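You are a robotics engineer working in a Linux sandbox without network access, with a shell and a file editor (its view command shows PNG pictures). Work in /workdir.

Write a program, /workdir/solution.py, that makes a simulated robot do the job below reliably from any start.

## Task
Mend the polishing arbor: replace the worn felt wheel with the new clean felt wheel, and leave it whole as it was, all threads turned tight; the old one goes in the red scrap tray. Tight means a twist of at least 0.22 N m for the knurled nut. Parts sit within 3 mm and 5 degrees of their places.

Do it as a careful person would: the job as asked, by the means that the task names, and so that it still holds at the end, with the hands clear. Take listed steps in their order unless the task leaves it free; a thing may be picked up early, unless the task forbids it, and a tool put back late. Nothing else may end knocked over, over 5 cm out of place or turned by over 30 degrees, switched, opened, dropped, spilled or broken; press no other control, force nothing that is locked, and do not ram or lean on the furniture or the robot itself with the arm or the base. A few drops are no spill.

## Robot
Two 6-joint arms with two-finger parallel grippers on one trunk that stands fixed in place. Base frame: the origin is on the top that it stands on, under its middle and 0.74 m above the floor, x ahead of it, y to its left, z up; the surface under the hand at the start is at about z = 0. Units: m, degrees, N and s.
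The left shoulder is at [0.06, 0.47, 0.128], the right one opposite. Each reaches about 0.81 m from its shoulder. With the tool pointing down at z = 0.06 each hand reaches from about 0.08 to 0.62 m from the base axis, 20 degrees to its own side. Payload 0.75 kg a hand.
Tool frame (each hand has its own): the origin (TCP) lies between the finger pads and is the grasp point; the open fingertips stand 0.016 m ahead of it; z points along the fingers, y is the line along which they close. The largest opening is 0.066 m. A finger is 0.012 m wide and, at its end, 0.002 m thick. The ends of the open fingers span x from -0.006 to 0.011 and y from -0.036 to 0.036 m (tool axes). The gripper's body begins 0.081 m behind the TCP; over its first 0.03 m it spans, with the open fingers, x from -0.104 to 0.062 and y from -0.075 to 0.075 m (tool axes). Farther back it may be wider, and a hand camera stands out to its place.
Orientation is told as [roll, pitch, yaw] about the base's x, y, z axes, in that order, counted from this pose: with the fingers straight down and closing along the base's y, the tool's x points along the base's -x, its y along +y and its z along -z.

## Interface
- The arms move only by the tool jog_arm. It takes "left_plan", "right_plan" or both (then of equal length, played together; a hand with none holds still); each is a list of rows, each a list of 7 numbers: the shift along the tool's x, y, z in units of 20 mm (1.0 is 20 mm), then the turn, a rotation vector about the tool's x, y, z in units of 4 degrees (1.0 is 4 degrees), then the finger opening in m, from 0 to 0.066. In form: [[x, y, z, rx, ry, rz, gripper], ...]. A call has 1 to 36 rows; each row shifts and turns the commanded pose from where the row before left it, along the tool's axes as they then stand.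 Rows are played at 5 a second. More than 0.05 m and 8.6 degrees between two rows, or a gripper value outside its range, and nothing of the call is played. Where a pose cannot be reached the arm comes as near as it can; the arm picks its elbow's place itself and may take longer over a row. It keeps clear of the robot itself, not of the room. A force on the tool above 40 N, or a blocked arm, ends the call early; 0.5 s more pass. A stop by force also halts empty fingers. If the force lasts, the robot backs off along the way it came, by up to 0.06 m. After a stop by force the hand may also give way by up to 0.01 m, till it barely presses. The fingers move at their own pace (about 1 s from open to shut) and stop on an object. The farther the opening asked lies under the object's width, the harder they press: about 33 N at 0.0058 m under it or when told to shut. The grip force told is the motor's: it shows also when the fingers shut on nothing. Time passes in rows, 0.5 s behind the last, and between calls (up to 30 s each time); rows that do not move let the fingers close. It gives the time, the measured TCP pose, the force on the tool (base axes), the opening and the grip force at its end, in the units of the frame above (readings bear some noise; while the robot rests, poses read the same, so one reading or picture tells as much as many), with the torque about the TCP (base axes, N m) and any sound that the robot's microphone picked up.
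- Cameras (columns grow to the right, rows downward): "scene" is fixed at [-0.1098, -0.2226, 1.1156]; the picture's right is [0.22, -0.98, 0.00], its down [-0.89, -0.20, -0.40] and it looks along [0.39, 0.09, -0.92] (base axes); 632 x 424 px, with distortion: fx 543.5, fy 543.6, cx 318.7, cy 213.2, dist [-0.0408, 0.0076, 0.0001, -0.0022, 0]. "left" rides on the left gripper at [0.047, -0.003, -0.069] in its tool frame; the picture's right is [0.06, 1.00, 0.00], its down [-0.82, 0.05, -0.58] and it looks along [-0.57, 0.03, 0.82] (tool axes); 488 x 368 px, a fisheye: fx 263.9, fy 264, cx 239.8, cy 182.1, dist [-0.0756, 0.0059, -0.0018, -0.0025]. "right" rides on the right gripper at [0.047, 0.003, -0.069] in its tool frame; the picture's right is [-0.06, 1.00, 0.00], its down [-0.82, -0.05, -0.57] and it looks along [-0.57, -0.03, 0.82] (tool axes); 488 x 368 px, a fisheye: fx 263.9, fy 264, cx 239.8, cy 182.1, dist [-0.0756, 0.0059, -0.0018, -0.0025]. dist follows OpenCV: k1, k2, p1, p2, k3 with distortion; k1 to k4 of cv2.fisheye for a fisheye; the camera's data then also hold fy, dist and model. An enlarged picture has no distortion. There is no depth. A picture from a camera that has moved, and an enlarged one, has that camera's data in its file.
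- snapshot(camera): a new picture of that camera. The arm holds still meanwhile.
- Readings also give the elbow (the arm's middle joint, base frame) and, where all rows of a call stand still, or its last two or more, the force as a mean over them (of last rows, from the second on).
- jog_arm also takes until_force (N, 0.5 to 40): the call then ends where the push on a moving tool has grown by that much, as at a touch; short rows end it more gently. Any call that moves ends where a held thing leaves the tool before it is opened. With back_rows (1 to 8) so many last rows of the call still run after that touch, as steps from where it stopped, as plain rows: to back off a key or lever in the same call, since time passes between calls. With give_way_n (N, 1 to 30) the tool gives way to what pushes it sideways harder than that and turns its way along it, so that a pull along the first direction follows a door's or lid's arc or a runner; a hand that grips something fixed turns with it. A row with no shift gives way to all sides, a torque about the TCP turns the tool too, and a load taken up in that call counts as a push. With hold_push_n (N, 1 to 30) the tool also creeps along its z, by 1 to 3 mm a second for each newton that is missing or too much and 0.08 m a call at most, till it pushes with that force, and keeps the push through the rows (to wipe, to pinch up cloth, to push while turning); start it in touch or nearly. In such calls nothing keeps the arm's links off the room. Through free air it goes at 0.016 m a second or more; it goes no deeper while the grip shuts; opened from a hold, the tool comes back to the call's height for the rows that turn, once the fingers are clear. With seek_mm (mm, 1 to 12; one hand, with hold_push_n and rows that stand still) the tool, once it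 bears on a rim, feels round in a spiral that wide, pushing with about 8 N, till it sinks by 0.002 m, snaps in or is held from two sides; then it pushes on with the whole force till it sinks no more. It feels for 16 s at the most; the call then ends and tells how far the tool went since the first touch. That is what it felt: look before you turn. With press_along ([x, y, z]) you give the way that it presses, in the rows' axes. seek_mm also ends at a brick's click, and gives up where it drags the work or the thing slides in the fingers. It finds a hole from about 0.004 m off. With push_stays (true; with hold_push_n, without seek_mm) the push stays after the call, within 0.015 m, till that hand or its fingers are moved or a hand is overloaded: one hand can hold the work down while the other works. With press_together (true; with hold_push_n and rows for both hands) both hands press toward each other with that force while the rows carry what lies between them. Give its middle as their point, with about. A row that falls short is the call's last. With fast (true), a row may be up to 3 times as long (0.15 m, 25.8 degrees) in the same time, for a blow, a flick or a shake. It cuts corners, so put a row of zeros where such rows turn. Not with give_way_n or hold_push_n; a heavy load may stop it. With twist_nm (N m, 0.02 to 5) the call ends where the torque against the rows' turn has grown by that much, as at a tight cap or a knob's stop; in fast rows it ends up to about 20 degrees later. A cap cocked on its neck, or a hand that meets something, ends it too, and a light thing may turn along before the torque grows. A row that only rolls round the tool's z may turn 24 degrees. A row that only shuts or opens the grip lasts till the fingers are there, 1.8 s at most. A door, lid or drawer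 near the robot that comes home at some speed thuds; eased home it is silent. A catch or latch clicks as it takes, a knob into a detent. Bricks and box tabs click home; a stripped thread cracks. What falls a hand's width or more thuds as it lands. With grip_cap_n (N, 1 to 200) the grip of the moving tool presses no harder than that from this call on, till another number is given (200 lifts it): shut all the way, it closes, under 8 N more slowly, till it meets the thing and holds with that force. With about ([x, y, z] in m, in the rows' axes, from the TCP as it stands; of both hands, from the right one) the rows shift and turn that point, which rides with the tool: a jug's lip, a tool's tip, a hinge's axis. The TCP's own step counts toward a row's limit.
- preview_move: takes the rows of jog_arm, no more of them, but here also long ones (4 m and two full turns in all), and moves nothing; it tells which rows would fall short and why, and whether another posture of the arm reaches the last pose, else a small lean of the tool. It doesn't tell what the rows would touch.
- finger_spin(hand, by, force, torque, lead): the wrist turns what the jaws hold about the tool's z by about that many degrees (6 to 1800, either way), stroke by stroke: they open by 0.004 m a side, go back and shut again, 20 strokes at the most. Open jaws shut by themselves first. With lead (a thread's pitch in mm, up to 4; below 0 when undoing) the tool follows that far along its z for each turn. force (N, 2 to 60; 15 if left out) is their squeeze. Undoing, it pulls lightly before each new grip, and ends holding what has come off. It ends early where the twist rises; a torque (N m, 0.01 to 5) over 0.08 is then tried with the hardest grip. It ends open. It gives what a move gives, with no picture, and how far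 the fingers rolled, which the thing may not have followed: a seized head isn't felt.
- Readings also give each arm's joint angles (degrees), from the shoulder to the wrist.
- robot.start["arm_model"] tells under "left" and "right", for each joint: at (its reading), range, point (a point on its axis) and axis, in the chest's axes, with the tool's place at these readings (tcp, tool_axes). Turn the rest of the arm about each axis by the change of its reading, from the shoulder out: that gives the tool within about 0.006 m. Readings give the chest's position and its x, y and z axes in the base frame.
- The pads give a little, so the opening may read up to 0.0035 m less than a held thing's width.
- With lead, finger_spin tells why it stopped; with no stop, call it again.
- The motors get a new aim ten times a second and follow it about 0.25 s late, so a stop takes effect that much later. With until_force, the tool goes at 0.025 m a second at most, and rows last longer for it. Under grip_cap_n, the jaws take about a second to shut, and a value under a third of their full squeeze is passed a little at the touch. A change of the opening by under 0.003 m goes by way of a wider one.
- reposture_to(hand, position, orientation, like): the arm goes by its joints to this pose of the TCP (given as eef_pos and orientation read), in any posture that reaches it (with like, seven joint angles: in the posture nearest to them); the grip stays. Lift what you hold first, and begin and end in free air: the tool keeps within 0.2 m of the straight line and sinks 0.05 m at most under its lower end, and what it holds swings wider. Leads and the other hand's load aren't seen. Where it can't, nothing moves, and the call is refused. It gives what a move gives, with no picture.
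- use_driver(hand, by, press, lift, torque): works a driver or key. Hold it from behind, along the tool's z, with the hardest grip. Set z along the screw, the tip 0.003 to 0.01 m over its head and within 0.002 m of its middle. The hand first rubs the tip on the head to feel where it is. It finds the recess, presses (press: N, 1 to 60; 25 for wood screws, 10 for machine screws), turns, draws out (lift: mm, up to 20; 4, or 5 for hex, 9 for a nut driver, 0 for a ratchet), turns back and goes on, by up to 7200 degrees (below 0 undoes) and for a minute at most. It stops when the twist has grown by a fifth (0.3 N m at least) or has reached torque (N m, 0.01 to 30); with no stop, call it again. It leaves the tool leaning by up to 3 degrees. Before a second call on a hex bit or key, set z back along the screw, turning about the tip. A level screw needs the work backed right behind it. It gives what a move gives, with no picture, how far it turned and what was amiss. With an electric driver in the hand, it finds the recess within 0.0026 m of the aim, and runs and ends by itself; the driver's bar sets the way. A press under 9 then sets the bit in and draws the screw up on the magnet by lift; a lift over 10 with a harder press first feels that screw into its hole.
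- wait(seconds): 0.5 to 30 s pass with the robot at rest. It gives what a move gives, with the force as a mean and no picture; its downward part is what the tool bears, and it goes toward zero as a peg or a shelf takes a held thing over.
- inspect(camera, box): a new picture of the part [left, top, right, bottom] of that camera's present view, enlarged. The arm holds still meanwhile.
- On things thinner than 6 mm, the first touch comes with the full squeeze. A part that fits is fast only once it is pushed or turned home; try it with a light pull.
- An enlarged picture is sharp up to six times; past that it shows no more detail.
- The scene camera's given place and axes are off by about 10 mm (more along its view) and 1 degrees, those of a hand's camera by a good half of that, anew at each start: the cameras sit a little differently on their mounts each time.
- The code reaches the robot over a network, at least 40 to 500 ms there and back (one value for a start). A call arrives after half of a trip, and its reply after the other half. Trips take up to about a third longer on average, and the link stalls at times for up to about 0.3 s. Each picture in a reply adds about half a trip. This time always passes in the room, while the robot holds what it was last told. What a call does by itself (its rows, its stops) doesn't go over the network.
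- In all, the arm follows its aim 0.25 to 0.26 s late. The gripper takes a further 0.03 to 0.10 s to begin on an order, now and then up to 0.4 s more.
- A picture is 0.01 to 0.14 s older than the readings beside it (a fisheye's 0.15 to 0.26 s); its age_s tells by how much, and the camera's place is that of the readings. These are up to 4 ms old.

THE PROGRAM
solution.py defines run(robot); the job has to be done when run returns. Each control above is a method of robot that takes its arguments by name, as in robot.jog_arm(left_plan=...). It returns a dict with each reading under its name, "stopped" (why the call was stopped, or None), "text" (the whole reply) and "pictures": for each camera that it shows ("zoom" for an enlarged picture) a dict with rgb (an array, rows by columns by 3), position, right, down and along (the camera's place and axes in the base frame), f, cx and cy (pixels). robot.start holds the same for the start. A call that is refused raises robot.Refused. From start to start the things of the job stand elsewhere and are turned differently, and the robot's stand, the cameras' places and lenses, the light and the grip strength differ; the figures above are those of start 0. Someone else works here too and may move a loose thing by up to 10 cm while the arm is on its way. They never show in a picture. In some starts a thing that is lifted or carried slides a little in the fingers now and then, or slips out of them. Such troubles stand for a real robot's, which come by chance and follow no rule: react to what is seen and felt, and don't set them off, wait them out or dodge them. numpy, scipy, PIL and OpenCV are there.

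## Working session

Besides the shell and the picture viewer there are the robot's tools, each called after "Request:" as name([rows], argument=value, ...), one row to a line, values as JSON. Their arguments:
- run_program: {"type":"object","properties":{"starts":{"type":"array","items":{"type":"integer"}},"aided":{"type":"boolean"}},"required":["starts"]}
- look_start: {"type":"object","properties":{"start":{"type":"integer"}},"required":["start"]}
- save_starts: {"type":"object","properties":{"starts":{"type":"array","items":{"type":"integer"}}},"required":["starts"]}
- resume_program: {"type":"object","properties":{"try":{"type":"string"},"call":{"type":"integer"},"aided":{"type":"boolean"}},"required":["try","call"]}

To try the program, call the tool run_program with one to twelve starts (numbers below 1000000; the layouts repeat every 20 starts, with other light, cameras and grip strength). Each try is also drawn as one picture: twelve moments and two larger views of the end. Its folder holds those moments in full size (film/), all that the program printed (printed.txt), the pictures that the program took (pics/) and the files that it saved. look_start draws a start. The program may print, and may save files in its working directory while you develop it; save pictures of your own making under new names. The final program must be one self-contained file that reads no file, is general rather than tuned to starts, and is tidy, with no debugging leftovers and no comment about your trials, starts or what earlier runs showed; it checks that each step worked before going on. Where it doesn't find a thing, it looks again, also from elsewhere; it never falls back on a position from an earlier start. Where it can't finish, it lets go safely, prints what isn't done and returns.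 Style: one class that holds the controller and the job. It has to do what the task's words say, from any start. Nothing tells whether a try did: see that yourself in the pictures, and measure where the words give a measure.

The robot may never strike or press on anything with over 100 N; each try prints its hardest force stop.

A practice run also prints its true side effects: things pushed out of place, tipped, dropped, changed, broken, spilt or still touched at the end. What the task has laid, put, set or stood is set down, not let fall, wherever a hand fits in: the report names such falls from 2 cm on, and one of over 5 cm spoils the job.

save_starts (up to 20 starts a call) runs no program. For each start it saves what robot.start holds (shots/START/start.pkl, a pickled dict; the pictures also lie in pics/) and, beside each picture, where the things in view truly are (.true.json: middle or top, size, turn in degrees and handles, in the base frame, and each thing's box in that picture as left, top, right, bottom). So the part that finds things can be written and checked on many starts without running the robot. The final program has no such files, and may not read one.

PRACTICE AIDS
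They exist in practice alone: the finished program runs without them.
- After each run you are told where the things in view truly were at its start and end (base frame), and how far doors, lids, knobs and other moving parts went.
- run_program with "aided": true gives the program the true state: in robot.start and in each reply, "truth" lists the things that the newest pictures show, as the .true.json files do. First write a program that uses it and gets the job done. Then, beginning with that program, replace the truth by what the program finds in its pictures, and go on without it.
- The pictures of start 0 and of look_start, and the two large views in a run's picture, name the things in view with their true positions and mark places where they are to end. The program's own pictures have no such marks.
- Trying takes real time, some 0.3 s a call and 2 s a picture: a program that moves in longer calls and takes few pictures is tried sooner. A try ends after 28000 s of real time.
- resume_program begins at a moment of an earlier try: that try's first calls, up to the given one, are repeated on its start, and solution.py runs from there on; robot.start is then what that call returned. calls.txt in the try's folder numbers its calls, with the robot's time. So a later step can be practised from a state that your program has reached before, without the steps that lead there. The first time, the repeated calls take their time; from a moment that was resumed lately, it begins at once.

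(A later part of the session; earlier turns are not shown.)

```bash
cd /workdir; cat dev/p3_job.py
```

```text
    # ------------------------------------------------------------ getting about

    def facing(self, hand, position, lean=0.0):
        return tool_axes(self.bearing(hand, position)[0], lean)

    def suits(self, hand, T, margin=0.0):
        """Whether the hand can work at this pose and rise from it, clear of the arbor and the trunk."""
        ahead, aside, _ = T[:3, 2] @ yawed(self.bearing(hand, T[:3, 3])[0])
        if ahead > 0.51 and abs(aside) < 0.15:  # the tool would be in line with the forearm
            return False
        posts = apply(inv(T), [self.places["arbor"][:3, 3] + 0.085 * UP, 0.1 * UP, 0.2 * UP])
        gaps = norm(posts - np.clip(posts, *BODY), axis=1) - [0.06, 0.04, 0.04]
        return gaps.min() > -margin and self.stretch(hand, raised(T, 0.07)) < REACH + margin

    def room(self, name, T):
        """How far the hand, open at this pose, keeps from what is around a thing."""
        place = self.places[name][:3, 3]
        tips = apply(T, [[0.002, y, TIP] for y in (-0.038, 0.038)])
        # What stands behind the work may slope up from just beyond the thing.
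        front = np.r_[tips, apply(T, [[BODY[0][0], y, -0.081] for y in (BODY[0][1], BODY[1][1])])]
        foot = max(self.places["arbor"][0, 3] + 0.09, place[0] + NUT_RADIUS)
        gaps = [ROOM, *(foot + 0.7 * front[:, 2] - front[:, 0])]
        for other in self.places.keys() - {name} if name not in self.stack else []:
            for part in placed(self.thing(other).shape, self.places[other]):
                if part.points[:, 2].max() > tips[:, 2].min() - 0.002:
                    hull = cv2.convexHull(part.points[:, :2].astype(np.float32))
                    inside, *depths = (cv2.pointPolygonTest(hull, p[:2], True) for p in (place, *tips))
                    gaps += [depth if other == "tray" and inside > 0 else -depth for depth in depths]
        return min(gaps)

    def posture(self, position, poses, merit=lambda hand, axes: ROOM):
        """The hand and its most upright axes at a position for which all of poses(hand, axes) suit.

        Of these it takes the first whose merit reaches ROOM, or else the one that comes nearest.
        """
        options, hands = [], sorted(HANDS, key=lambda hand: self.bearing(hand, position)[1])
        for margin in (0, 0.012):
            for lean, swing, hand in product(LEANS, SWINGS, hands):
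                axes = yawed(swing) @ self.facing(hand, position, lean)
                if all(self.suits(hand, T, margin) for T in poses(hand, axes)):
                    options.append((merit(hand, axes), hand, axes))
                    if options[-1][0] >= ROOM:
                        break
            if options:
                return max(options, key=lambda option: option[0])[1:]
        raise Trouble("the work is out of reach")

    def travel(self, hand, goal):
        """Go to a pose, by way of a height at which the hand and its load clear the work."""
        here, stations = self.tool(hand), [goal]
        if norm((goal - here)[:2, 3]) > 0.02 or norm(difference(goal, here)[3:]) > rad(15):
            stations[:0] = [raised(T, CLEAR - T[2, 3]) for T in (here, goal) if T[2, 3] < CLEAR - 0.005]
        for T in stations:
            if self.move(hand, T):
                self.knocks += 1
                raise (Setback if self.knocks < 4 else Trouble)("the hand was stopped on its way")

    def park(self, hand, place=PARKING):
        shoulder, (heading, distance, swing) = self.arms[hand].points[1], place
        inwards = -np.sign(shoulder[1])
        position = shoulder * [1, 1, 0] + yawed(inwards * heading) @ [distance, 0, 0.24]
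        if norm(position - self.tool(hand)[:3, 3]) > 0.03:
            self.travel(hand, pose(position, yawed(inwards * swing) @ self.facing(hand, position)))

    def roll(self, hand, angle, rise=0.0, step=rad(22), **options):
        """Turn the upright tool anticlockwise about its own axis, rising as it goes."""
        start, count = self.arms[hand].command, max(1, int(np.ceil(abs(angle) / step - 1e-6)))
        return self.play(hand, [start @ pose(-UP * rise * k / count, yawed(-angle * k / count))
                                for k in range(1, count + 1)], **options)

    def wrist_roll(self, hand):
        T = self.reading(hand)
        return wrap(yaw_of(T[:3, :3] @ DOWN) - self.bearing(hand, T[:3, 3])[0])

    # ------------------------------------------------------------ finding things

    def thing(self, name):
        """A thing's description; the arbor's is put together from what is on it."""
        if name != "arbor":
            return THINGS[name]
        if not self.stack:
            return Thing(SPINDLE + PLATE, "plate")
        shape = [] if "nut" in self.stack else [STUD]
        for part in sorted(self.stack, key=self.stack.get, reverse=True):
            shape += placed(THINGS[part].shape, pose(UP * self.stack[part]))
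        return Thing(shape + PLATE, "hub")

    def note(self, name, T):
        """Keep where a loose thing is, or with None that it has been taken up."""
        self.stack.pop(name, None)
        self.places.pop(name, None)
        if T is not None:
            self.places[name] = T
            if norm((T - self.places["arbor"])[:2, 3]) < 0.008 and not askew(T):
                self.stack[name] = FLANGE_TOP if abs(T[2, 3] - FLANGE_TOP) < 0.004 else T[2, 3]

    def look_past(self, camera, name, points=None):
        """A picture for finding a thing, in which whatever else the hand holds is masked out."""
        view = self.look(camera, points)
        arm = self.arms.get(camera)
        if arm and arm.held is not None and arm.load != name:
            held = placed(THINGS[arm.load].shape, self.tool(camera) @ arm.held)
            view.hidden |= cover(view, [part.points for part in held], 5)
        return view

    def examine(self, camera, name, guess, slack=(0.02, 0.1, 0.1)):
        """The pose of a thing that is close to where it is expected, or None."""
        shape, underside = self.thing(name).shape, UPTURNED_NUT
        if name == "nut" and askew(guess):
            shape, underside, slack = mirroring(shape), mirroring(underside), (0.02, 0.3, 0.1)
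        view = self.look_past(camera, name, apply(guess, points_of(shape)))
        result = register(view, shape, guess, slack)
        if name.endswith("wheel") and convincing(view, result):
            result = fit(view, HUB_HOLES + shape, turned_to_holes(view, result.pose), 6, slack)
        if name == "nut" and camera in HANDS:
            other = best_of(register(view, underside, T, slack)
                            for T in (guess, result.pose @ pose(UP * (NUT_HEIGHT - KNURL))))
            if convincing(view, other):
                self.upturned, result = True, other
            elif convincing(view, result):
                self.upturned = False
        return result.pose if convincing(view, result) else None

    def could_hold_nut(self, points, propped=False):
        """Which of these points are by another thing or, unless propped, on the open bench."""
        wood = self.bench.colours["wood"]
        pixels = np.clip(project(self.bench, points * [1, 1, 0]), 0, np.array(wood.shape[::-1]) - 1)
        before = wood[tuple(pixels.astype(int).T[::-1])] | (points[:, 0] < self.places["arbor"][0, 3])
        possible = before & (points[:, 0] > -0.15) & (points[:, 2] < 0.04) & (not propped)
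        for name in self.places.keys() - {"nut"}:
            place = self.places[name][:3, 3]
            for part in self.thing(name).shape:
                possible |= ((norm((points - place)[:, :2], axis=1) < abs(part.points[:, :2]).max() + 0.025)
                             & (points[:, 2] < place[2] + part.points[:, 2].max() + 0.03))
        return possible

    def find(self, camera, name, guesses):
        """The pose of a thing that is anywhere in a camera's view at about a guess's height, or None."""
        shape, marker = self.thing(name)[:2]
        view = self.look_past(camera, name)
        reach, slack = (12, (0.02, 0.02, 0.5)) if camera == "scene" else (30, (0.02, 0.1, 0.5))
        yaws = rad([0, 45, 90, 135] if name in ("arbor", "tray") else [0])
        possible = self.could_hold_nut if name == "nut" else lambda points: True

        def leads():
            for guess in guesses:
                for start in candidates(view, shape, guess, marker, possible):
                    rough = best_of(fit(view, shape, start @ pose(axes=yawed(yaw)), reach, slack, True)
                                    for yaw in yaws)
                    if rough.fill > 0.3 and rough.score > 0.2:
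                        yield rough.pose, guess[2, 3]
            if name == "nut" and camera in HANDS:
                yield from ((T, T[2, 3]) for T in stray_nuts(view, possible))

        for T, height in leads():
            seen = self.examine(camera, name, T, slack)
            if seen is not None and abs(seen[2, 3] - height) < (0.06 if camera == "scene" else 0.03):
                return seen
        return None

    def observe(self, hand, name, guesses=None):
        """Look from a hand: at a loose thing to learn its place, at the arbor to learn the hand's error."""
        guesses = guesses or [self.places[name]]
        for guess in guesses:
            seen = self.examine(hand, name, guess)
            if seen is not None:
                break
        else:
            seen = self.find(hand, name, guesses)
        if seen is None:
            return False
        if name == "arbor":
            known = self.places[name]
            reversed_ = abs(yaw_of(seen[:3, :3] @ known[:3, :3].T)) > np.pi / 2
            self.anchor(hand, seen @ pose(axes=yawed(np.pi * reversed_)), known)
        else:
            self.note(name, seen)
        return True

    def viewpoints(self):
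        """Bring one camera after another to look over the bench, a hand that has lost its load first."""
        yield "scene"
        for hand in sorted(HANDS, key=lambda hand: self.arms[hand].load is None):
            for place in LOOKOUTS:
                self.park(hand, place)
                yield hand
            self.park(hand)
        yield "scene"

    def search(self, name):
        """Find a thing anywhere on the bench."""
        for hand in HANDS:
            self.park(hand)
        if name in self.stack and self.examine("scene", name, self.places[name]) is not None:
            return
        for camera in self.viewpoints():
            seen = self.find(camera, name, [np.eye(4)])
            if seen is not None:
                eye = self.eye(camera)[:3, 3]
                foot = eye + (seen[:3, 3] - eye) * eye[2] / (eye[2] - seen[2, 3])
                self.places[name] = pose(foot, levelled(seen)[:3, :3])
                if name != "arbor":
                    self.note(name, seen if camera in HANDS else self.places[name])
                elif camera == "scene":
                    self.anchor(camera, seen, self.places[name])
                return
        raise Trouble(f"the {name} is nowhere to be seen")

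    def locate(self, hand):
        """See where the thing is that the fingers have just let go of, or lost."""
        name, arbor, here = self.arms[hand].load, self.places["arbor"], self.tool(hand)
        guesses = [self.places[name]] if name in self.places else []
        if norm((here - arbor)[:2, 3]) < 0.1:
            guesses += [raised(arbor, height) for height in THINGS[name].perches]
        guesses.append(pose(here[:3, 3] * [1, 1, 0]))
        if not self.observe(hand, name, guesses):
            self.move(hand, raised(here, 0.04))
            if not self.observe(hand, name, guesses):
                self.search(name)
        self.arms[hand].load = None

    def free_spots(self, hand):
        """Bare places on the bench, clear of the work and within easy reach, the best first."""
        arbor, lean, spots = self.places["arbor"][:3, 3], self.placing_lean(hand), []
        keep_off = [(np.zeros(3), 0.2), (arbor, 0.22)] + [(T[:3, 3], 0.18) for T in self.places.values()]
        for x, y in product(np.arange(0.04, arbor[0] + 0.03, 0.02), np.arange(-0.4, 0.41, 0.02)):
            p = np.array([x, y, 0])
            if 0.26 + 0.08 * np.sin(lean) < self.bearing(hand, p)[1] < 0.45:
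                crowding = max(max(room - norm((p - q)[:2]), 0) for q, room in keep_off)
                handy = (self.suits(hand, pose(p + 0.02 * UP, self.facing(hand, p)))
                         and self.suits(hand, self.placing_pose(hand, p), 0.01))
                spots.append((bareness(self.bench, p) + handy - 10 * crowding - norm(p - arbor), x, y))
        return [np.array([x, y, 0]) for _, x, y in sorted(spots, reverse=True)]

    # ------------------------------------------------------------ handling

    def grasp_pose(self, name, axes, T=None):
        """The tool's pose for holding a thing that stands at T; axes are for one that stands level."""
        T = self.places[name] if T is None else T
        if name == "nut" and askew(T):  # it is taken about its knurl, and stays askew in the fingers
            T = pose(apply(T, UP * (KNURL / 2 if self.upturned else NUT_HEIGHT - KNURL / 2)) - 0.012 * UP)
        tips = np.array([[-0.003, 0, TIP], [0.009, 0, TIP]]) @ axes.T
        pad = axes @ PAD
        return (pose(T[:3, 3], T[:3, :3] @ levelled(T)[:3, :3].T)
                @ pose([-pad[0], -pad[1], THINGS[name].floor - tips[:, 2].min()], axes))

    def grasp_merit(self, name, axes):
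        """The fingers' room at a grasp, less a penalty if they would not close across the thing."""
        T = self.grasp_pose(name, axes)
        return self.room(name, T) - 0.1 * max(abs(T[:3, 1] @ self.places[name][:3, 2]) - 0.1, 0)

    def placing_lean(self, hand):
        """The lean, within what the hand can do, at which its load lies flattest."""
        x, _, z = self.arms[hand].held[:3, 2]
        return np.clip(wrap(np.arctan2(-x, -z) - rad(15), np.pi) + rad(15), rad(-15), LEANS[-1])

    def placing_pose(self, hand, position):
        """The tool's pose for standing its load at a position, swung round as far as it has to be."""
        arm, poses = self.arms[hand], []
        for swing in SWINGS:
            axes = yawed(swing) @ self.facing(hand, position, self.placing_lean(hand))
            points = apply(arm.held, points_of(THINGS[arm.load].shape)) @ axes.T
            poses.append(pose(position - np.r_[points[:, :2].mean(axis=0), points[:, 2].min()], axes))
        return next((T for T in poses if self.suits(hand, T, 0.01)), poses[0])

    def approach(self, hand, name, goal, heights):
        """Come down on goal(), a pose by a thing, looking at the thing from each of these heights."""
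        self.park(OTHER[hand])
        stage = 0
        for _ in range(10):
            aim = goal()
            for extra in (0, 0.04):
                self.travel(hand, raised(aim, heights[stage] + extra))
                if self.observe(hand, name):
                    stage = stage + 1 if norm((goal() - aim)[:3, 3]) < 0.02 else 0
< truncated lines 276-393 >
... 0.055)
        self.roll(hand, roll - self.wrist_roll(hand))
        self.observe(hand, "nut")
        if "nut" not in self.stack:
            raise Setback("the nut has come off the stud")
        self.settle(hand, self.over_nut(hand, self.wrist_roll(hand)), 0.0008)
        self.take_hold(hand, "nut")

    def turn_nut(self, hand, way, lift=0.0, **options):
        """One stroke up (1) or down (-1) the thread.  Returns why it stopped early, if it did."""
        travel = np.clip(way * LEAD, -max(self.rise(), 0), LEAD)
        stopped = self.roll(hand, way * STROKE, travel + lift, **options)
        self.note("nut", raised(self.places["nut"], 0 if stopped else travel))
        return stopped

    def lifts_off(self, hand):
        """Try the nut with a light pull."""
        here = self.tool(hand)
        for height in (0.008, 0.012, 0.016):
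            self.move(hand, raised(here, height), free=False)
            if self.push(hand) < -13:
                break
            if (self.tool(hand) - here)[2, 3] > 0.005:
                self.note("nut", None)
                return True
        self.move(hand, here, free=False)
        return False

    def unscrew_nut(self, hand):
        """Turn the nut up the thread, stroke by stroke, and lift it off."""
        self.approach(hand, "arbor", lambda: self.over_nut(hand, 0), (0.03, 0))
        for _ in range(14):
            self.grip_nut(hand, -STROKE / 2)
            ending = self.rise() + LEAD > THREAD - 0.002
            self.turn_nut(hand, 1, 0.004 * ending)
            if ending and self.lifts_off(hand):
                self.move(hand, raised(self.tool(hand), 0.025), 0.05)
                self.roll(hand, -self.wrist_roll(hand))
                return
        raise Trouble("the nut does not come off")

    def turn_over(self, hand):
        """Right the upturned nut: stand it on its rim with a lean of the hand, then tip it over."""
        def astray():
            return norm((self.places["nut"][:3, 3] - spot)[:2]) > 0.04 or askew(self.places["nut"])

        def grasp():
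            if astray():
                raise Setback("the nut does not lie as it was put")
            return self.grasp_pose("nut", tool_axes(np.pi, rad(-36)))

        # The leaning hand needs the open bench between the shoulder and the trunk.
        spot, leant = self.arms[hand].points[1] * [0, 0.45, 0], tool_axes(np.pi, rad(50))
        if astray():
            self.move_aside("nut", hand, [spot])
        self.approach(hand, "nut", grasp, (0.05, 0.02, 0))
        start, middle = grasp(), self.places["nut"][:3, 3] + NUT_RADIUS * UP
        end = pose(middle - leant @ PAD, leant)
        self.settle(hand, start)
        self.take_hold(hand, "nut")
        self.move(hand, raised(start, 0.015), 0.035, free=False)
        self.move(hand, raised(end, 0.01))
        self.lower(hand, end, 7)
        self.let_go(hand)

        behind, beyond = (pose(middle * [1, 1, 0] + [x, 0, TIP + 0.028], tool_axes(np.pi))
                          for x in (-0.04, 0.015))
        self.move(hand, raised(behind, 0.03))
        self.grip(hand, NUT_RADIUS)
        self.move(hand, behind, 0.06)
        self.move(hand, beyond, 0.03, free=False)
        self.release(hand)

    def start_nut(self, hand):
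        """Bring the nut to the stud and turn it until the thread holds it."""
        arm, top = self.arms[hand], raised(self.places["arbor"], NUT_SEAT + THREAD)
        self.pick(hand, "nut", lambda: self.facing(hand, self.places["nut"][:3, 3]))
        if self.upturned:
            raise Setback("the nut is upside down")
        self.approach(hand, "arbor", lambda: self.over_nut(hand, 0, top), (0.035,))
        for _ in range(3):
            self.roll(hand, STROKE / 2 - self.wrist_roll(hand))
            goal = self.over_nut(hand, STROKE / 2, top)
            self.approach(hand, "arbor", lambda: goal, (0.015,))
            if (not self.check_hold(hand) or norm(arm.held[:2, 3]) > 0.003
                    or tilt_of(DOWN @ arm.held[:3, :3]) > rad(2.5)):
                raise Setback("the nut does not sit square in the fingers")
            goal[:3, 3] += (top - goal @ arm.held)[:3, 3]
            self.settle(hand, raised(goal, 0.006), 0.0004)
            self.lower(hand, goal, 12)
            self.note("nut", top)
            self.turn_nut(hand, -1, step=rad(8), twist_nm=0.15)
            self.move(hand, self.tool(hand), free=False)
            if not self.lifts_off(hand):
                return
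            self.move(hand, raised(goal, 0.015), 0.05)
        raise Setback("the thread does not take")

    def tighten_nut(self, hand):
        """Run the nut down to the wheel, then turn on until the twist beyond the wrist's drag is TIGHT."""
        drags = []
        for _ in range(14):
            self.grip_nut(hand, STROKE / 2)
            if not self.turn_nut(hand, -1, step=rad(8), twist_nm=0.15):
                drags.append(self.twist(hand))
                continue
            self.observe(hand, "nut")
            if self.rise() > 0.0025:
                self.release(hand)
                self.unscrew_nut(hand)
                raise Setback("the nut binds before it is home")
            drag = np.median(drags) if len(drags) > 2 else 0.08
            for _ in range(12):
                self.roll(hand, rad(-1.5))
                twist = self.twist(hand) - drag
                if twist > TIGHT:
                    break
            if twist > 0.8 * TIGHT:
                self.release(hand)
                return
        raise Trouble("the nut does not get tight")

    # ------------------------------------------------------------ the job

    def survey(self):
        """Calibrate the hand cameras and find the arbor, the clean wheel and the tray."""
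        for hand in HANDS:
            self.park(hand)
        for hand in HANDS:
            for place in (PARKING, *LOOKOUTS):
                self.park(hand, place)
                if self.calibrate(hand):
                    break
            else:
                raise Trouble(f"the {hand} camera does not show its fingers")
            self.park(hand)
        for name in ("arbor", "clean wheel", "tray"):
            self.search(name)
        for hand in HANDS:
            self.park(hand)
        self.bench = self.look("scene")

        # A hand knows better than the scene camera where the work is as a whole.
        over = self.places["arbor"][:3, 3] + 0.15 * UP
        hand, axes = self.posture(over, lambda _, axes: [pose(over, axes)])
        self.approach(hand, "arbor", lambda: pose(over, axes), (0.07,))
        shift = pose(-self.arms[hand].error[:3] * [1, 1, 0])
        self.arms[hand].error[:2] = 0
        self.scene = self.bench.camera = shift @ self.scene
        self.places = {name: shift @ T for name, T in self.places.items()}
        self.places |= {name: raised(self.places["arbor"], height) for name, height in self.stack.items()}

    def remove_nut(self):
        """Leave the nut flat on the open bench, where its hand can take it from straight above."""
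        hand = self.nut_hand()
        if "nut" in self.stack:
            self.unscrew_nut(hand)
            self.put_aside(hand)
        for _ in range(4):
            T = self.places["nut"]
            above = self.grasp_pose("nut", self.facing(hand, T[:3, 3]))
            if (T[2, 3] < 0.007 and not askew(T) and norm((T - self.places["tray"])[:2, 3]) > 0.1
                    and self.suits(hand, above, 0.01) and self.room("nut", above) >= ROOM):
                return
            self.move_aside("nut", hand)
        raise Setback("the nut does not lie in the open")

    def scrap_worn_wheel(self):
        """Note from the worn wheel's holes how the pins stand, lift it off and set it in the tray."""
        name = "worn wheel"

        def poses(hand, axes):
            wheel, tray = self.places[name][:3, 3], self.places["tray"][:3, 3]
            swing = yawed(self.bearing(hand, tray)[0] - self.bearing(hand, wheel)[0])
            return [self.grasp_pose(name, axes), self.grasp_pose(name, swing @ axes, pose(tray))]

        def in_tray():
            T = self.placing_pose(hand, self.places["tray"][:3, 3] * [1, 1, 0])
            if not self.suits(hand, T, 0.02):
                raise Setback("the tray has to be reached another way")
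            return T

        hand, axes = self.posture(self.places[name][:3, 3], poses)
        if self.seat is None:
            above = self.grasp_pose(name, axes)
            self.approach(hand, "arbor", lambda: above, (0.07, 0.03))
            if not self.observe(hand, name):
                raise Setback("the worn wheel's pin holes do not show")
            self.seat = levelled(self.places[name])
            self.seat[:3, 3] = self.places["arbor"][:3, 3] + FLANGE_TOP * UP
        self.pick(hand, name, lambda: axes)
        self.check_hold(hand)
        self.approach(hand, "tray", in_tray, (0.06,))
        self.set_down(hand, self.places["tray"][:3, 3] * [1, 1, 0] + 0.004 * UP)
        T = inv(levelled(self.places["tray"])) @ self.places[name]
        if abs(T[:2, 3]).max() > 0.036 or T[2, 3] > 0.018 or askew(T):
            raise Setback("the worn wheel does not lie in the tray")

    def wheel_axes(self, hand, axes):
        """How to hold the clean wheel so that its holes meet the pins once the tool is in these axes."""
        wheel = self.places["clean wheel"]
        heading, yaw = self.bearing(hand, wheel[:3, 3])[0], yaw_of(axes @ DOWN)
        wanted = yaw + yaw_of(wheel[:3, :3] @ self.seat[:3, :3].T)
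        return yawed(heading + wrap(wanted - heading, np.pi) - yaw) @ axes

    def slide_on(self, hand, seat):
        """Lower the wheel down the spindle; ease it where it binds, and turn it to find the pins."""
        arm, goal, height = self.arms[hand], seat, 0.061
        wiggles = list(rad([2.5, -2.5, 5, -5, 7.5, -7.5]))
        self.settle(hand, raised(goal, height) @ inv(arm.held), 0.0004)
        for _ in range(14):
            self.lower(hand, goal @ inv(arm.held), 13, SHAFT_HEIGHT + 0.002)
            self.check_hold(hand)
            wheel = self.tool(hand) @ arm.held
            before, height = height, (wheel - seat)[2, 3]
            if height < 0.003:
                return
            if tilt_of(wheel) > rad(4.5):  # it is wedged, and has to come off again
                break
            if height < PIN_HEIGHT + 0.003 and before - height < 0.002:
                if not wiggles:
                    break
                goal = seat @ pose(axes=yawed(wiggles.pop(0)))
            back = 0.012 if height > SHAFT_HEIGHT - 0.004 else 0.003
            self.move(hand, raised(goal, height + back) @ inv(arm.held), free=False)
        self.move(hand, raised(self.tool(hand), 0.075 - height), 0.035, free=False)
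        raise Setback("the clean wheel does not go down on the flange")

    def mount_clean_wheel(self):
        """Take the clean wheel so that its holes meet the pins, and slide it down to the flange."""
        name = "clean wheel"
        if self.places[name][2, 3] > 0.03 or norm(self.places[name][:2, 3]) < 0.14:
            self.move_aside(name)  # it is perched on something, or too near the trunk to be taken freely
        hand, axes = self.posture(self.seat[:3, 3], lambda hand, axes: [
            self.grasp_pose(name, axes, self.seat), self.grasp_pose(name, self.wheel_axes(hand, axes))])
        arm, planned = self.arms[hand], self.grasp_pose(name, axes, self.seat)

        # The wheel will hide the spindle, so the hand's error there is taken beforehand.
        self.approach(hand, "arbor", lambda: planned, (0.075, 0.06))
        self.pick(hand, name, lambda: self.wheel_axes(hand, axes))
        self.check_hold(hand)
        self.travel(hand, raised(planned, 0.075))
        if not self.check_hold(hand):
            raise Setback("the clean wheel cannot be made out in the fingers")
        seat = min((self.seat @ pose(axes=yawed(angle)) for angle in (0, np.pi)),
                   key=lambda T: norm(difference(T @ inv(arm.held), planned)))
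        self.slide_on(hand, seat)
        self.note(name, self.tool(hand) @ arm.held)
        self.release(hand)
        if self.stack.get(name) != FLANGE_TOP:
            raise Setback("the clean wheel does not lie on the flange")

    def fit_nut(self):
        """Start the nut on the stud, unless the thread already holds it, and tighten it."""
        hand = self.nut_hand()
        if "nut" in self.stack and self.rise() < THREAD - 0.002:
            self.approach(hand, "arbor", lambda: self.over_nut(hand, 0), (0.03, 0))
        else:
            self.remove_nut()
            if self.upturned:
                self.turn_over(hand)
                self.remove_nut()
            self.start_nut(hand)
        self.tighten_nut(hand)
        if "nut" not in self.stack or self.rise() > 0.0025:
            raise Setback("the nut is not home")

    def recover(self):
        """Empty the hands after a setback, and find out where what they handled is now."""
        for hand, arm in self.arms.items():
            if arm.held is not None and arm.load not in self.places:
                self.put_aside(hand)
            elif arm.load:
                self.release(hand)

    def withdraw(self, hand):
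        """Take a hand away from the work, and set down there whatever it still holds."""
        self.park(hand)
        if self.arms[hand].held is not None:
            self.set_down(hand, self.tool(hand)[:3, 3] * [1, 1, 0])
            self.park(hand)

    def attempt(self, step, tries=10):
        """Carry out a step, and begin it again after each setback."""
        for count in range(tries):
            try:
                if count:
                    self.recover()
                return step()
            except Setback as setback:
                print(f"Setback: {setback}.")
        raise Trouble("there were too many setbacks")

    def run(self):
        """Do the job, say how far it got, and leave the hands empty and clear of the work."""
        steps = {"find the parts": self.survey,
                 "take off the nut": self.remove_nut,
                 "put the worn wheel in the tray": self.scrap_worn_wheel,
                 "mount the clean wheel": self.mount_clean_wheel,
                 "put on the nut and tighten it": self.fit_nut}
        try:
            for name in list(steps):
                self.attempt(steps[name])
                del steps[name]
            print("Done: the clean wheel is on, its nut is tight, and the worn wheel is in the tray.")
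        except (Trouble, self.robot.Refused) as trouble:
            print(f"Stopped: {trouble}. Not done: {'; '.join(steps)}.")
        for ending in (self.recover, lambda: self.withdraw("left"), lambda: self.withdraw("right")):
            try:
                self.attempt(ending, 2)
            except (Trouble, self.robot.Refused) as trouble:
                print(f"While clearing the hands: {trouble}.")
```

```bash
cd /workdir; sed -n 274,396p dev/p3_job.py
```

```text
                if self.observe(hand, name):
                    stage = stage + 1 if norm((goal() - aim)[:3, 3]) < 0.02 else 0
                    break
            else:
                if name == "arbor":
                    self.arms[hand].error = np.zeros(6)
                    raise Setback("the hand's camera does not show the arbor")
                self.search(name)
                stage = 0
            if stage == len(heights):
                return
        raise Setback(f"the hand could not be brought to the {name}")

    def take_hold(self, hand, name):
        arm = self.arms[hand]
        arm.load = name
        if abs(self.grip(hand, 0) - THINGS[name].width) > 0.004:
            raise Setback(f"the fingers did not shut on the {name}")
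        arm.held = inv(self.tool(hand)) @ self.places[name]

    def check_hold(self, hand):
        """See how the load really sits in the fingers.  Returns whether it could be made out."""
        arm = self.arms[hand]
        seen = self.examine(hand, arm.load, self.tool(hand) @ arm.held)
        if seen is not None:
            arm.held = inv(self.tool(hand)) @ seen
        return seen is not None

    def pick(self, hand, name, axes):
        """Take a thing up, with the tool in axes()."""
        merit = self.grasp_merit(name, axes())

        def goal():
            T = self.grasp_pose(name, axes())
            if not self.suits(hand, T, 0.015) or self.grasp_merit(name, axes()) < merit - 0.008:
                raise Setback(f"the {name} has to be taken another way")
            return T

        self.grip(hand, OPEN if merit > 0.6 * ROOM else THINGS[name].width + 0.014)
        self.approach(hand, name, goal, (0.07, 0.03, 0))
        grasp = goal()
        if self.settle(hand, grasp):
            raise Setback(f"the fingers do not get round the {name}")
        self.take_hold(hand, name)
        self.note(name, None)
        if self.move(hand, raised(grasp, 0.07), 0.035, free=False):
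            raise Setback(f"the {name} does not lift")

    def move_aside(self, name, favoured=None, spots=None):
        """Take a thing in the way that gets at it best, and set it down in the open."""
        hand, axes = self.posture(
            self.places[name][:3, 3], lambda _, axes: [self.grasp_pose(name, axes)],
            lambda hand, axes: self.grasp_merit(name, axes) - 0.003 * (favoured == OTHER[hand]))
        self.pick(hand, name, lambda: axes)
        self.put_aside(hand, spots)

    def lower(self, hand, goal, push, clearance=0.008):
        """Come down in steps towards a pose, until the load bears with this force or stalls.

        Down to clearance over that pose, the load is taken to touch nothing.
        """
        heights = [(self.tool(hand) - goal)[2, 3]]
        for height in np.arange(heights[0] - 0.003, -0.025, -0.003):
            stopped = self.move(hand, raised(goal, height), free=height > clearance)
            heights.append((self.tool(hand) - goal)[2, 3])
            stalled = len(heights) > 3 and heights[-3] - heights[-1] < 0.0012
            if stopped or self.push(hand) > (5 if stalled else push):
                return
        raise Setback("nothing bears the load")

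    def let_go(self, hand):
        """Stop pressing, and open the fingers."""
        self.arms[hand].held = None
        self.move(hand, self.tool(hand), free=False)
        self.grip(hand, OPEN)

    def release(self, hand):
        """Let go, lift the fingers clear and look where the thing is."""
        self.let_go(hand)
        self.move(hand, raised(self.tool(hand), 0.04), 0.06)
        self.locate(hand)

    def set_down(self, hand, position):
        """Stand the load at a position, letting go only once it bears."""
        arm = self.arms[hand]
        self.check_hold(hand)
        goal = self.placing_pose(hand, position)
        self.travel(hand, raised(goal, 0.015))
        self.lower(hand, goal, 9)
        self.note(arm.load, self.tool(hand) @ arm.held)
        self.release(hand)

    def put_aside(self, hand, spots=None):
        """Set the load down on a bare place on the bench, or the barest that there is."""
        spots, seen = spots or self.free_spots(hand), []
        while spots and len(seen) < 4 and max(seen, default=[0])[0] < 0.8:
            spot = spots[0]
            self.travel(hand, raised(self.placing_pose(hand, spot), 0.07))
            seen.append((bareness(self.look_past(hand, "bench"), spot, doubt=1), *spot))
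            spots = [p for p in spots if norm(p - spot) > 0.1]
        self.set_down(hand, np.array(max(seen)[1:]))

    # ------------------------------------------------------------ the nut

    def nut_hand(self):
        return min(HANDS, key=lambda hand: self.bearing(hand, self.places["arbor"][:3, 3])[1])

    def rise(self):
        """How far over its seat the nut is on the stud."""
        return self.stack["nut"] - NUT_SEAT

    def over_nut(self, hand, roll, T=None):
        """The upright tool's pose for holding the nut at T, with the wrist at this roll."""
        position = (self.places["nut"] if T is None else T)[:3, 3]
        return pose(position + UP * (THINGS["nut"].floor + TIP), yawed(roll) @ self.facing(hand, position))

    def grip_nut(self, hand, roll):
        """Open, wind the wrist to this roll, and grip the nut on the stud."""
        self.arms[hand].held = None
        self.grip(hand, 0.055)
        self.roll(hand, roll - self.wrist_roll(hand))
        self.observe(hand, "nut")
        if "nut" not in self.stack:
```

```bash
cd /workdir; cat dev/p1_head.py
```

```text
"""Replace the felt wheel of a polishing arbor.

The arms' readings are only a rough guide, so every fine move is steered by fitting the
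parts' outlines to a hand camera's picture.  Lengths are in metres, angles in radians.
"""
from collections import namedtuple
from itertools import product
from types import SimpleNamespace

import cv2
import numpy as np
from scipy.ndimage import gaussian_filter
from scipy.spatial.transform import Rotation

inv, norm, rad = np.linalg.inv, np.linalg.norm, np.radians

# The robot
HANDS = ("left", "right")
OTHER = dict(zip(HANDS, HANDS[::-1]))
JOINTS = [0, 1, 3, 4, 5, 6]
DOWN = np.diag([-1.0, 1.0, -1.0])
UP = np.array([0.0, 0.0, 1.0])
OPEN = 0.066
TIP = 0.016
PAD = np.array([0.001, 0, 0.009])     # the middle of the grip, in the tool's frame
REACH = 0.555                         # from shoulder to wrist, short of a straight elbow
BODY = (-0.104, -0.075, -0.25), (0.075, 0.075, -0.06)  # the gripper's body, in the tool's frame
LEANS = rad(np.arange(0, 46, 2))
SWINGS = rad(sorted(range(-90, 91, 10), key=abs))
ROOM = 0.014                          # what a finger needs beside it
TOUCH = 12                            # N, more than the joints' friction shows as a push
CLEAR = 0.19                          # the TCP's height on the way from place to place
# Places from which a hand looks about: a heading towards the middle, a distance from its
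# shoulder, and how much farther round its camera faces.
PARKING = rad(14), 0.26, 0
LOOKOUTS = ((rad(55), 0.33, 0), (rad(95), 0.28, 0), (rad(25), 0.31, 0),
            (rad(45), 0.36, rad(80)), (rad(70), 0.28, rad(100)), (rad(80), 0.34, rad(-75)))
# A finger's outline as the hand camera sees it; y counts from the finger's inner face.
FINGER = np.array([[13.9, 13.2, -10], [8.8, 1.5, 16], [8.8, -0.1, 16],
                   [-1.2, -0.1, 16], [-10.7, 2.5, -10]]) / 1000

# The parts
FLANGE_TOP, WHEEL_HEIGHT, FELT_HEIGHT, NUT_HEIGHT, KNURL = 0.073, 0.044, 0.029, 0.017, 0.0125
NUT_SEAT = FLANGE_TOP + WHEEL_HEIGHT
STUD_TOP, THREAD = 0.128, 0.010
SHAFT_HEIGHT = 0.042                  # of the thick part of the spindle, over the flange
WHEEL_RADIUS, NUT_RADIUS, BOSS_RADIUS, HOLE_RADIUS = 0.05, 0.0208, 0.0163, 0.00635
PIN_OFFSET, PIN_HEIGHT = 0.0165, 0.010
STROKE = rad(288)                     # one turn of the wrist
LEAD = 0.00175 * STROKE / (2 * np.pi)  # and how far it moves the nut
TIGHT = 0.34                          # N m, well over the 0.22 that is asked for

# The bench
BENCH = np.mgrid[0:0.5:25j, -0.5:0.5:50j, 0:0:1j].reshape(3, -1).T
WOOD = np.array([140.0, 113.0, 81.0])  # its colour, by which pictures are balanced
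GLARE = 240                           # brighter pixels have lost their colour


class Trouble(Exception):
    """A step did not work and cannot be put right."""


class Setback(Exception):
    """A step did not work this time, and can be begun again."""


# ---------------------------------------------------------------- poses

def pose(position=(0, 0, 0), axes=np.eye(3)):
    T = np.eye(4)
    T[:3, :3], T[:3, 3] = axes, position
    return T


def turn(vector):
    return Rotation.from_rotvec(vector).as_matrix()


def turn_vector(axes):
    return Rotation.from_matrix(axes).as_rotvec()


def yawed(angle):
    return turn(UP * angle)


def apply(T, points):
    return np.asarray(points) @ T[:3, :3].T + T[:3, 3]


def raised(T, height):
    return pose(UP * height) @ T


def difference(A, B):
    """The shift and turn, in base axes, that take pose B to pose A."""
    return np.r_[A[:3, 3] - B[:3, 3], turn_vector(A[:3, :3] @ B[:3, :3].T)]


def nudged(T, change):
    return pose(T[:3, 3] + change[:3], turn(change[3:]) @ T[:3, :3])


def wrap(angle, period=2 * np.pi):
    return (angle + period / 2) % period - period / 2


def yaw_of(axes):
    """The share of a rotation that is about the vertical."""
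    q = Rotation.from_matrix(axes).as_quat()
    return wrap(2 * np.arctan2(q[2], q[3]))


def tilt_of(T):
    return np.arccos(np.clip(T[2, 2], -1, 1))


def askew(T):
    return tilt_of(T) > rad(10)


def levelled(T):
    return pose(T[:3, 3], yawed(yaw_of(T[:3, :3])))


def tool_axes(yaw, lean=0.0):
    """Fingers down, then leant about their closing line so that the wrist falls back."""
    return yawed(yaw) @ turn([0, -lean, 0]) @ DOWN


# ---------------------------------------------------------------- shapes

# A convex outline.  tint: how the colour changes from outside to inside (None: anyhow);
# colour: given for a solid body, which hides those listed after it; weight: how much its
# edges count in a fit; above: the height from which they count.
Outline = namedtuple("Outline", "name points tint colour weight above", defaults=(None, None, 1.0, -1.0))
DARKER, BRIGHTER, BLUER = (-0.6, -0.6, -0.6), (0, 0, 1), (-1, 0, 1)


def rings(*profile, centre=(0, 0), count=60):
    angle = np.linspace(0, 2 * np.pi, count, endpoint=False)
    return np.vstack([np.c_[centre[0] + r * np.cos(angle), centre[1] + r * np.sin(angle),
                            np.full(count, z)] for r, z in profile])


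def slab(x, y, corner, *heights):
    return np.array([[sx * a, sy * b, z] for z in heights for sx in (1, -1) for sy in (1, -1)
                     for a, b in ((x, y - corner), (x - corner, y))])


def placed(shape, T):
    return [part._replace(points=apply(T, part.points)) for part in shape]


def mirroring(shape):
    """A steel thing's shape when it is askew, and takes on the colour of what it mirrors."""
    return [part._replace(colour="unpainted") if part.colour == "grey" else part for part in shape]


def points_of(shape):
    return np.vstack([part.points for part in shape])


NUT = [Outline("hole", rings((HOLE_RADIUS, NUT_HEIGHT - 0.0005))),
       Outline("face", rings((NUT_RADIUS, NUT_HEIGHT)), None, "grey"),
       Outline("knurl", rings((0.021, 0.004), (0.021, NUT_HEIGHT)), None, "any", 0.0),
       Outline("foot", rings((BOSS_RADIUS, 0)), weight=0.0)]
UPTURNED_NUT = [Outline("boss", rings((BOSS_RADIUS, NUT_HEIGHT))),
                Outline("face", rings((NUT_RADIUS, KNURL), (BOSS_RADIUS, NUT_HEIGHT - 0.0005)),
                        None, "grey")]
HUB_HOLES = [Outline("bore", rings((0.0083, WHEEL_HEIGHT)), DARKER)] + [
    Outline("pin hole", rings((0.0036, WHEEL_HEIGHT), centre=(x, 0), count=24), DARKER)
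    for x in (PIN_OFFSET, -PIN_OFFSET)]
HUB = Outline("hub", rings((0.0239, FELT_HEIGHT), (0.0239, WHEEL_HEIGHT)), BLUER, "blue")
FELT = Outline("felt", rings((0.0466, 0), (WHEEL_RADIUS, 0.0034), (WHEEL_RADIUS, 0.0256),
                             (0.0466, FELT_HEIGHT)), None, "dark")
WORN_WHEEL = [HUB, FELT]
CLEAN_WHEEL = [HUB, FELT._replace(tint=BRIGHTER, colour="pale")]
PLATE = [Outline("screw", rings((0.0057, 0.012), (0.0057, 0.016), centre=(x, y), count=24),
                 (0, -1, -1)) for x in (0.043, -0.043) for y in (0.058, -0.058)] + [
    Outline("plate", np.vstack([slab(0.0599, 0.0748, 0.012, 0, 0.011),
                                slab(0.0589, 0.0738, 0.012, 0.012)]), (-1, 1, 0), "teal", 1.0, 0.008)]
STUD = Outline("stud", rings((0.0057, NUT_SEAT), (0.0057, STUD_TOP - 0.0007), (0.005, STUD_TOP)),
               DARKER, "any")
SPINDLE = [STUD,
           Outline("shaft", rings((0.008, FLANGE_TOP), (0.008, FLANGE_TOP + SHAFT_HEIGHT)), None, "any", 0.0),
           Outline("flange", rings((0.0301, FLANGE_TOP)), None, "grey"),
           Outline("housing", rings((0.034, 0.012), (0.034, 0.042), (0.03, FLANGE_TOP)), None, "any", 0.0)]
TRAY = [Outline("tray", slab(0.085, 0.08, 0.005, 0.002, 0.03), (1, -1, -1), "red")]

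# marker: the part whose colour gives the thing away; floor: the height that the fingertips
# come down to; width: the gap between the fingers that hold it; perches: heights at which
# it can rest on the spindle.
Thing = namedtuple("Thing", "shape marker floor width perches", defaults=(None, None, ()))
WHEEL = "hub", FELT_HEIGHT + 0.003, 0.0465, (FLANGE_TOP, FLANGE_TOP + 0.02, NUT_SEAT)
THINGS = {"nut": Thing(NUT, "face", 0.004, 0.0405, (NUT_SEAT + THREAD, NUT_SEAT)),
          "worn wheel": Thing(WORN_WHEEL, *WHEEL),
          "clean wheel": Thing(CLEAN_WHEEL, *WHEEL),
          "tray": Thing(TRAY, "tray")}


# ---------------------------------------------------------------- pictures

def project(view, points):
    p = apply(inv(view.camera), points)
    return p[:, :2] / np.maximum(p[:, 2:], 0.005) * view.f + view.centre


def on_plane(view, pixels, height):
    """The points at this height that show at these pixels."""
    rays = np.insert((np.asarray(pixels) - view.centre) / view.f, 2, 1, axis=-1) @ view.camera[:3, :3].T
    return view.camera[:3, 3] + rays * (height - view.camera[2, 3]) / np.minimum(rays[..., 2:], -1e-3)


def cover(view, bodies, margin=0):
    """The mask of the pixels that these convex bodies cover."""
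    mask = np.zeros(view.image.shape[:2], np.uint8)
    for points in bodies:
        hull = cv2.convexHull(np.clip(project(view, points), -9999, 9999).round().astype(np.int32))
        cv2.fillConvexPoly(mask, hull, 1)
        if margin:
            cv2.polylines(mask, [hull], True, 1, 2 * margin)
    return mask > 0


def balanced(image, wood):
    """A picture in which this colour of the bench has become WOOD; what is overexposed stays white."""
    gains = (WOOD / wood).astype(np.float32)
    return np.minimum(image * gains, GLARE * gains.min())


def colours(image):
    """Masks of the colours that tell the things apart."""
    r, g, b = cv2.GaussianBlur(image, (0, 0), 0.7).transpose(2, 0, 1)
    total = r + g + b + 30
    red = (r - np.maximum(g, b)) / total > 0.25
    wood = ((r - b) / total > 0.1) & ((r - g) / total > 0.03) & (total > 130) & ~red
    plain = (abs(r - b) / total < 0.09) & (abs(r - g) / total < 0.04)
    blue = (b - np.maximum(r, g)) / total > 0.12
    teal = ((g - r) / total > 0.05) & ((b - g) / total < 0.06)
    return dict(red=red, wood=wood, blue=blue, teal=teal, unpainted=~(red | blue | teal),
                pale=plain & (b > 85), dark=plain & (b <= 85), grey=plain, any=total > 0)


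def prepare(view):
    """Add a picture's colour masks to it, sharp and softened."""
    view.colours = colours(view.image)
    view.patches = {name: cv2.GaussianBlur(mask * np.float32(60), (0, 0), 2)
                    for name, mask in view.colours.items()}
    view.patches["pale"] = view.patches["dark"] = view.patches["grey"]  # shadows are no edges
    view.colours["grey"] &= ~view.glare
    return view


def blobs(mask, least=12):
    """The middle and the area of each of a mask's patches, the largest first."""
    _, _, stats, middles = cv2.connectedComponentsWithStats(mask.astype(np.uint8))
    area = stats[1:, cv2.CC_STAT_AREA]
    return [(middles[i + 1], area[i]) for i in np.argsort(-area)[:12] if area[i] >= least]


def showing(view, points):
    """The rows and columns of those points that are in the picture and not hidden."""
    pixels = project(view, points)
    column, row = pixels[((pixels >= 0) & (pixels < view.hidden.shape[::-1])).all(axis=1)].astype(int).T
    seen = ~view.hidden[row, column]
    return row[seen], column[seen]


def bareness(view, spot, doubt=0):
    """The share of the bench around a spot that shows bare; where little shows, it tends to doubt."""
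    pixels = showing(view, rings((0.02, 0), (0.04, 0), (0.06, 0), centre=spot, count=24))
    bare = view.colours["wood"][pixels] | view.glare[pixels]
    return (bare.sum() + doubt * max(12 - len(bare), 0)) / max(len(bare), 12)


def trace(view, part, T):
    """Evenly spread points on a part's outline, with its outward normals in the picture."""
    pixels = project(view, apply(T, part.points))
    if part.name == "finger":
        a, b = np.arange(len(pixels) - 1), np.arange(1, len(pixels))
    else:
        a = cv2.convexHull(pixels.astype(np.float32), returnPoints=False)[:, 0]
        b = np.roll(a, -1)
    along = pixels[b] - pixels[a]
    length = norm(along, axis=1) + 1e-9
    ends = np.r_[0, np.cumsum(length)]
    count = int(np.clip(ends[-1] / 4, 16, 240))
    s = (np.arange(count) + 0.5) * ends[-1] / count
    k = np.searchsorted(ends, s) - 1
    share = ((s - ends[k]) / length[k])[:, None]
    return (part.points[a[k]] * (1 - share) + part.points[b[k]] * share,
            along[k, ::-1] * [1, -1] / length[k, None], ends[-1])


def find_edges(image, pixels, normals, tint, reach):
    """How far along each normal the best edge lies, and how strong it is."""
    s = np.arange(-reach - 1, reach + 1.01, 0.5)
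    grid = (pixels[:, None] + normals[:, None] * s[None, :, None]).astype(np.float32)
    values = np.atleast_3d(cv2.remap(image, grid[..., 0], grid[..., 1], cv2.INTER_LINEAR,
                                     borderMode=cv2.BORDER_REPLICATE))
    step = values[:, :-2] - values[:, 2:]
    step = norm(step, axis=2) if tint is None else step @ np.array(tint, float)
    s = s[1:-1]
    k = np.argmax((step * np.exp(-0.5 * (s / reach) ** 2))[:, 1:-1], axis=1) + 1
    before, peak, after = (step[np.arange(len(k)), k + i] for i in (-1, 0, 1))
    fine = np.clip((before - after) / np.minimum(before - 2 * peak + after, -1e-6), -2, 2) / 4
    return s[k] + fine, np.where((peak >= before) & (peak >= after), peak, 0)


def match(view, shape, T, reach, rough):
    """Pair a shape's visible outline points with edges: if rough, those of colour patches."""
    hidden, size = view.hidden.copy(), np.array(view.image.shape[1::-1])
    found = []
    for part in shape:
        if part.colour not in (None, "any") if rough else part.weight:
            points, normals, length = trace(view, part, T)
            pixels = project(view, apply(T, points))
            column, row = np.clip(pixels, 0, size - 1).astype(int).T
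            seen = ((pixels > 3) & (pixels < size - 4)).all(axis=1) & ~hidden[row, column]
            seen &= points[:, 2] > part.above
            image, tint = (view.patches[part.colour], [1]) if rough else (view.image, part.tint)
            offset, strength = find_edges(image, pixels, normals, tint, min(reach, max(2, length / 8)))
            found.append([x[seen] for x in (
                points, normals, pixels + normals * offset[:, None],
                (part.weight or 0.3) * (strength > 3), np.full(len(seen), part.name))])
        if part.colour:
            hidden |= cover(view, [apply(T, part.points)], 2)
    return [np.concatenate(x) for x in zip(*found)]


def regions(view, shape, T):
    """The pixels in which each solid part of a shape shows."""
    hidden, masks = view.hidden.copy(), {}
    for part in shape:
        if part.colour:
            masks[part.name] = cover(view, [apply(T, part.points)]) & ~hidden
            hidden |= masks[part.name]
    return masks


def fit(view, shape, guess, reach, slack, by_colour=False):
    """Fit a shape's outlines to a picture, starting from a guess at its pose.

    slack is how far the guess may be off in place, tilt and yaw.  The result holds the pose,
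    score (the share of the visible outline that lies on edges), scores (the same for each
    part), weakest (the same for the direction in which it is least) and fill (the least share
    of any part that has the right colour).
    """
    middle = pose(UP * points_of(shape)[:, 2].max())
    prior = 1 / np.array([slack[0]] * 3 + [slack[1]] * 2 + [slack[2]]) ** 2
    T = guess
    for reach in [r for r in (reach, reach, 0.7 * reach, 0.5 * reach) if r > 6] + [6, 5, 4, 3, 2.5]:
        points, normals, edges, weights, names = match(view, shape, T, reach, by_colour and reach > 6)
        scale = reach / (3 if reach > 6 else 5)
        for _ in range(4):
            world = apply(T, points)
            p = apply(inv(view.camera), world)
            miss = ((project(view, world) - edges) * normals).sum(axis=1)
            slope = np.c_[normals, -(normals * p[:, :2]).sum(axis=1) / p[:, 2]]
            slope = slope * view.f / p[:, 2:] @ view.camera[:3, :3].T
            J = np.c_[slope, np.cross(world - (T @ middle)[:3, 3], slope)]
            w = weights / (scale ** 2 + miss ** 2)
            change = np.linalg.solve(
                J.T @ (J * w[:, None]) + np.diag(prior),
                J.T @ (w * miss) + prior * difference(T @ middle, guess @ middle))
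            T = nudged(T @ middle, -change) @ inv(middle)
    good = (abs(miss) < np.maximum(1, 0.0002 * view.f / p[:, 2])) & (weights > 0)
    shares = np.linalg.eigvals(inv(normals.T @ normals + np.eye(2)) @ normals[good].T @ normals[good])
    masks = regions(view, shape, T)
    fills = [view.colours[part.colour][masks[part.name]].mean()
             for part in shape if part.colour and masks[part.name].sum() > 12]
    return SimpleNamespace(
        pose=T, score=good.sum() / max(len(good), 30),
        weakest=shares.real.min(), fill=min(fills, default=0),
        scores={part.name: good[names == part.name].sum() / max(sum(names == part.name), 15)
                for part in shape})


def best_of(results):
    return max(results, key=lambda result: result.score)


def register(view, shape, guess, slack):
    """The best fit from several beginnings: by colour and by edges, with a long reach and a short."""
    rough = fit(view, shape, guess, 30, slack, by_colour=True)
    starts = (guess, 30), (guess, 6), (pose(rough.pose[:3, 3], guess[:3, :3]), 15)
    return best_of([rough] + [fit(view, shape, *start, slack) for start in starts])


def convincing(view, result):
    """Whether a fit shows the thing.  The nut must be round, and show its hole or, upturned, its boss."""
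    scores = result.scores
    if "face" in scores and (result.weakest < 0.18 or scores.get("hole", 1) < 0.15
                             or scores.get("boss", 1) < 0.45):
        return False
    return result.score > (0.35 if view.name == "scene" else 0.5) and result.fill > 0.35


def turned_to_holes(view, T):
    """A wheel's pose, turned about its axis so that the pin holes lie on the darkest spots."""
    def brightness(T):
        pixels = project(view, apply(T, points_of(HUB_HOLES[1:]) * 0.7 + 0.3 * np.repeat(
            [part.points.mean(axis=0) for part in HUB_HOLES[1:]], 24, axis=0)))
        return cv2.remap(view.image[..., 2], *pixels.T[:, None].astype(np.float32), cv2.INTER_LINEAR).mean()
    return min((T @ pose(axes=yawed(angle)) for angle in rad(np.arange(-90, 90, 2))), key=brightness)


def candidates(view, shape, guess, marker, possible):
    """The guess, slid over the bench so that the marker part covers each patch of its colour."""
    part = next(part for part in shape if part.name == marker)
    top = part.points[part.points[:, 2] == part.points[:, 2].max()].mean(axis=0)
    height = apply(guess, top)[2]
    mask = view.colours[part.colour] & ~view.hidden
    mask[mask] = possible(on_plane(view, np.argwhere(mask)[:, ::-1], height))
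    for blob, area in blobs(mask):
        T = pose(on_plane(view, blob, height) - apply(guess, top)) @ guess
        rows, columns = np.nonzero(regions(view, shape, T)[marker])
        if 0.35 < area / (len(rows) + 1) < 2.5:
            yield pose(on_plane(view, blob, height)
                       - on_plane(view, (columns.mean(), rows.mean()), height)) @ T


def edge_field(view, blur):
    """A picture's edges as complex numbers: up to 1 in size, at twice the angle of the normal."""
    across, down = (cv2.Sobel(view.image, cv2.CV_32F, *order, scale=1 / 8) for order in ((1, 0), (0, 1)))
    field = ((across + 1j * down) ** 2).sum(axis=2)
    field *= ~view.hidden / (abs(field) + 12)
    return gaussian_filter(field, blur), gaussian_filter(abs(field), blur)


def nut_likeness(view, field, middles, axes, profile):
    """How well the nut's face, hole and far rim lie on edges, with its face at each of these middles."""
    spokes = rings((1, 0), count=20) @ axes.T
    points = middles[:, None] + rings(*profile, count=20) @ axes.T
    pixels = (project(view, points.reshape(-1, 3)) @ [1, 1j]).reshape(-1, 3, 20)
    along = np.roll(pixels, 1, axis=2) - np.roll(pixels, -1, axis=2)
    edges = field[np.clip(pixels.imag + 0.5, 0, field.shape[0] - 1).astype(int),
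                  np.clip(pixels.real + 0.5, 0, field.shape[1] - 1).astype(int)]
    hits = -(edges * along.conj() / along).real
    hits[:, 2] *= 2 * ((view.camera[:3, 3] - middles) @ spokes.T > 0)
    return hits.mean(axis=2) @ [1, 0.6, 0.8] + 0.6 * hits.mean(axis=2).min(axis=1)


def stray_nuts(view, possible, count=3):
    """The likeliest poses of a nut that may lie at any tilt, found by its edges alone."""
    field, (bent, edgy) = edge_field(view, 0.8)[0], edge_field(view, 3)
    unpainted = gaussian_filter(view.colours["unpainted"] * 1.0, 7) > 0.7
    seeds = 2 * np.argwhere(((edgy - abs(bent) > 0.1) & unpainted)[::2, ::2])[:, ::-1]
    points = np.vstack([on_plane(view, seeds, height) for height in (0.022, 0.05, 0.098, 0.123)])
    found = []
    for tilt in (0, 15, 30, 45, 65, 90):
        middles = points[possible(points, propped=0 < tilt < 90)]
        sights = view.camera[:3, 3] - middles
        least = np.maximum(0.25 * norm(sights, axis=1), 1.6 * norm(sights, axis=1) ** 2)
        for heading in np.linspace(0, 2 * np.pi, 1 + tilt // 3, endpoint=False):
            axes = yawed(heading) @ turn([0, rad(tilt), 0])
            plain = middles[sights @ axes[:, 2] > least]  # neither edge on nor far off
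            for radius, depth in ((NUT_RADIUS, KNURL), (BOSS_RADIUS, NUT_HEIGHT)) if len(plain) else []:
                profile = (radius, 0), (HOLE_RADIUS, 0), (NUT_RADIUS, -depth)
                likeness = nut_likeness(view, field, plain, axes, profile)
                found += [(likeness[i], plain[i], axes) for i in np.argsort(-likeness)[:3]]
    found.sort(key=lambda guess: -guess[0])
    while found and count:
        _, middle, axes = found[0]
        yield pose(middle, axes) @ pose(-NUT_HEIGHT * UP)
        apart = norm(project(view, [guess[1] for guess in found]) - project(view, [middle]), axis=1)
        found, count = [guess for guess, gap in zip(found, apart) if gap > 12], count - 1
```

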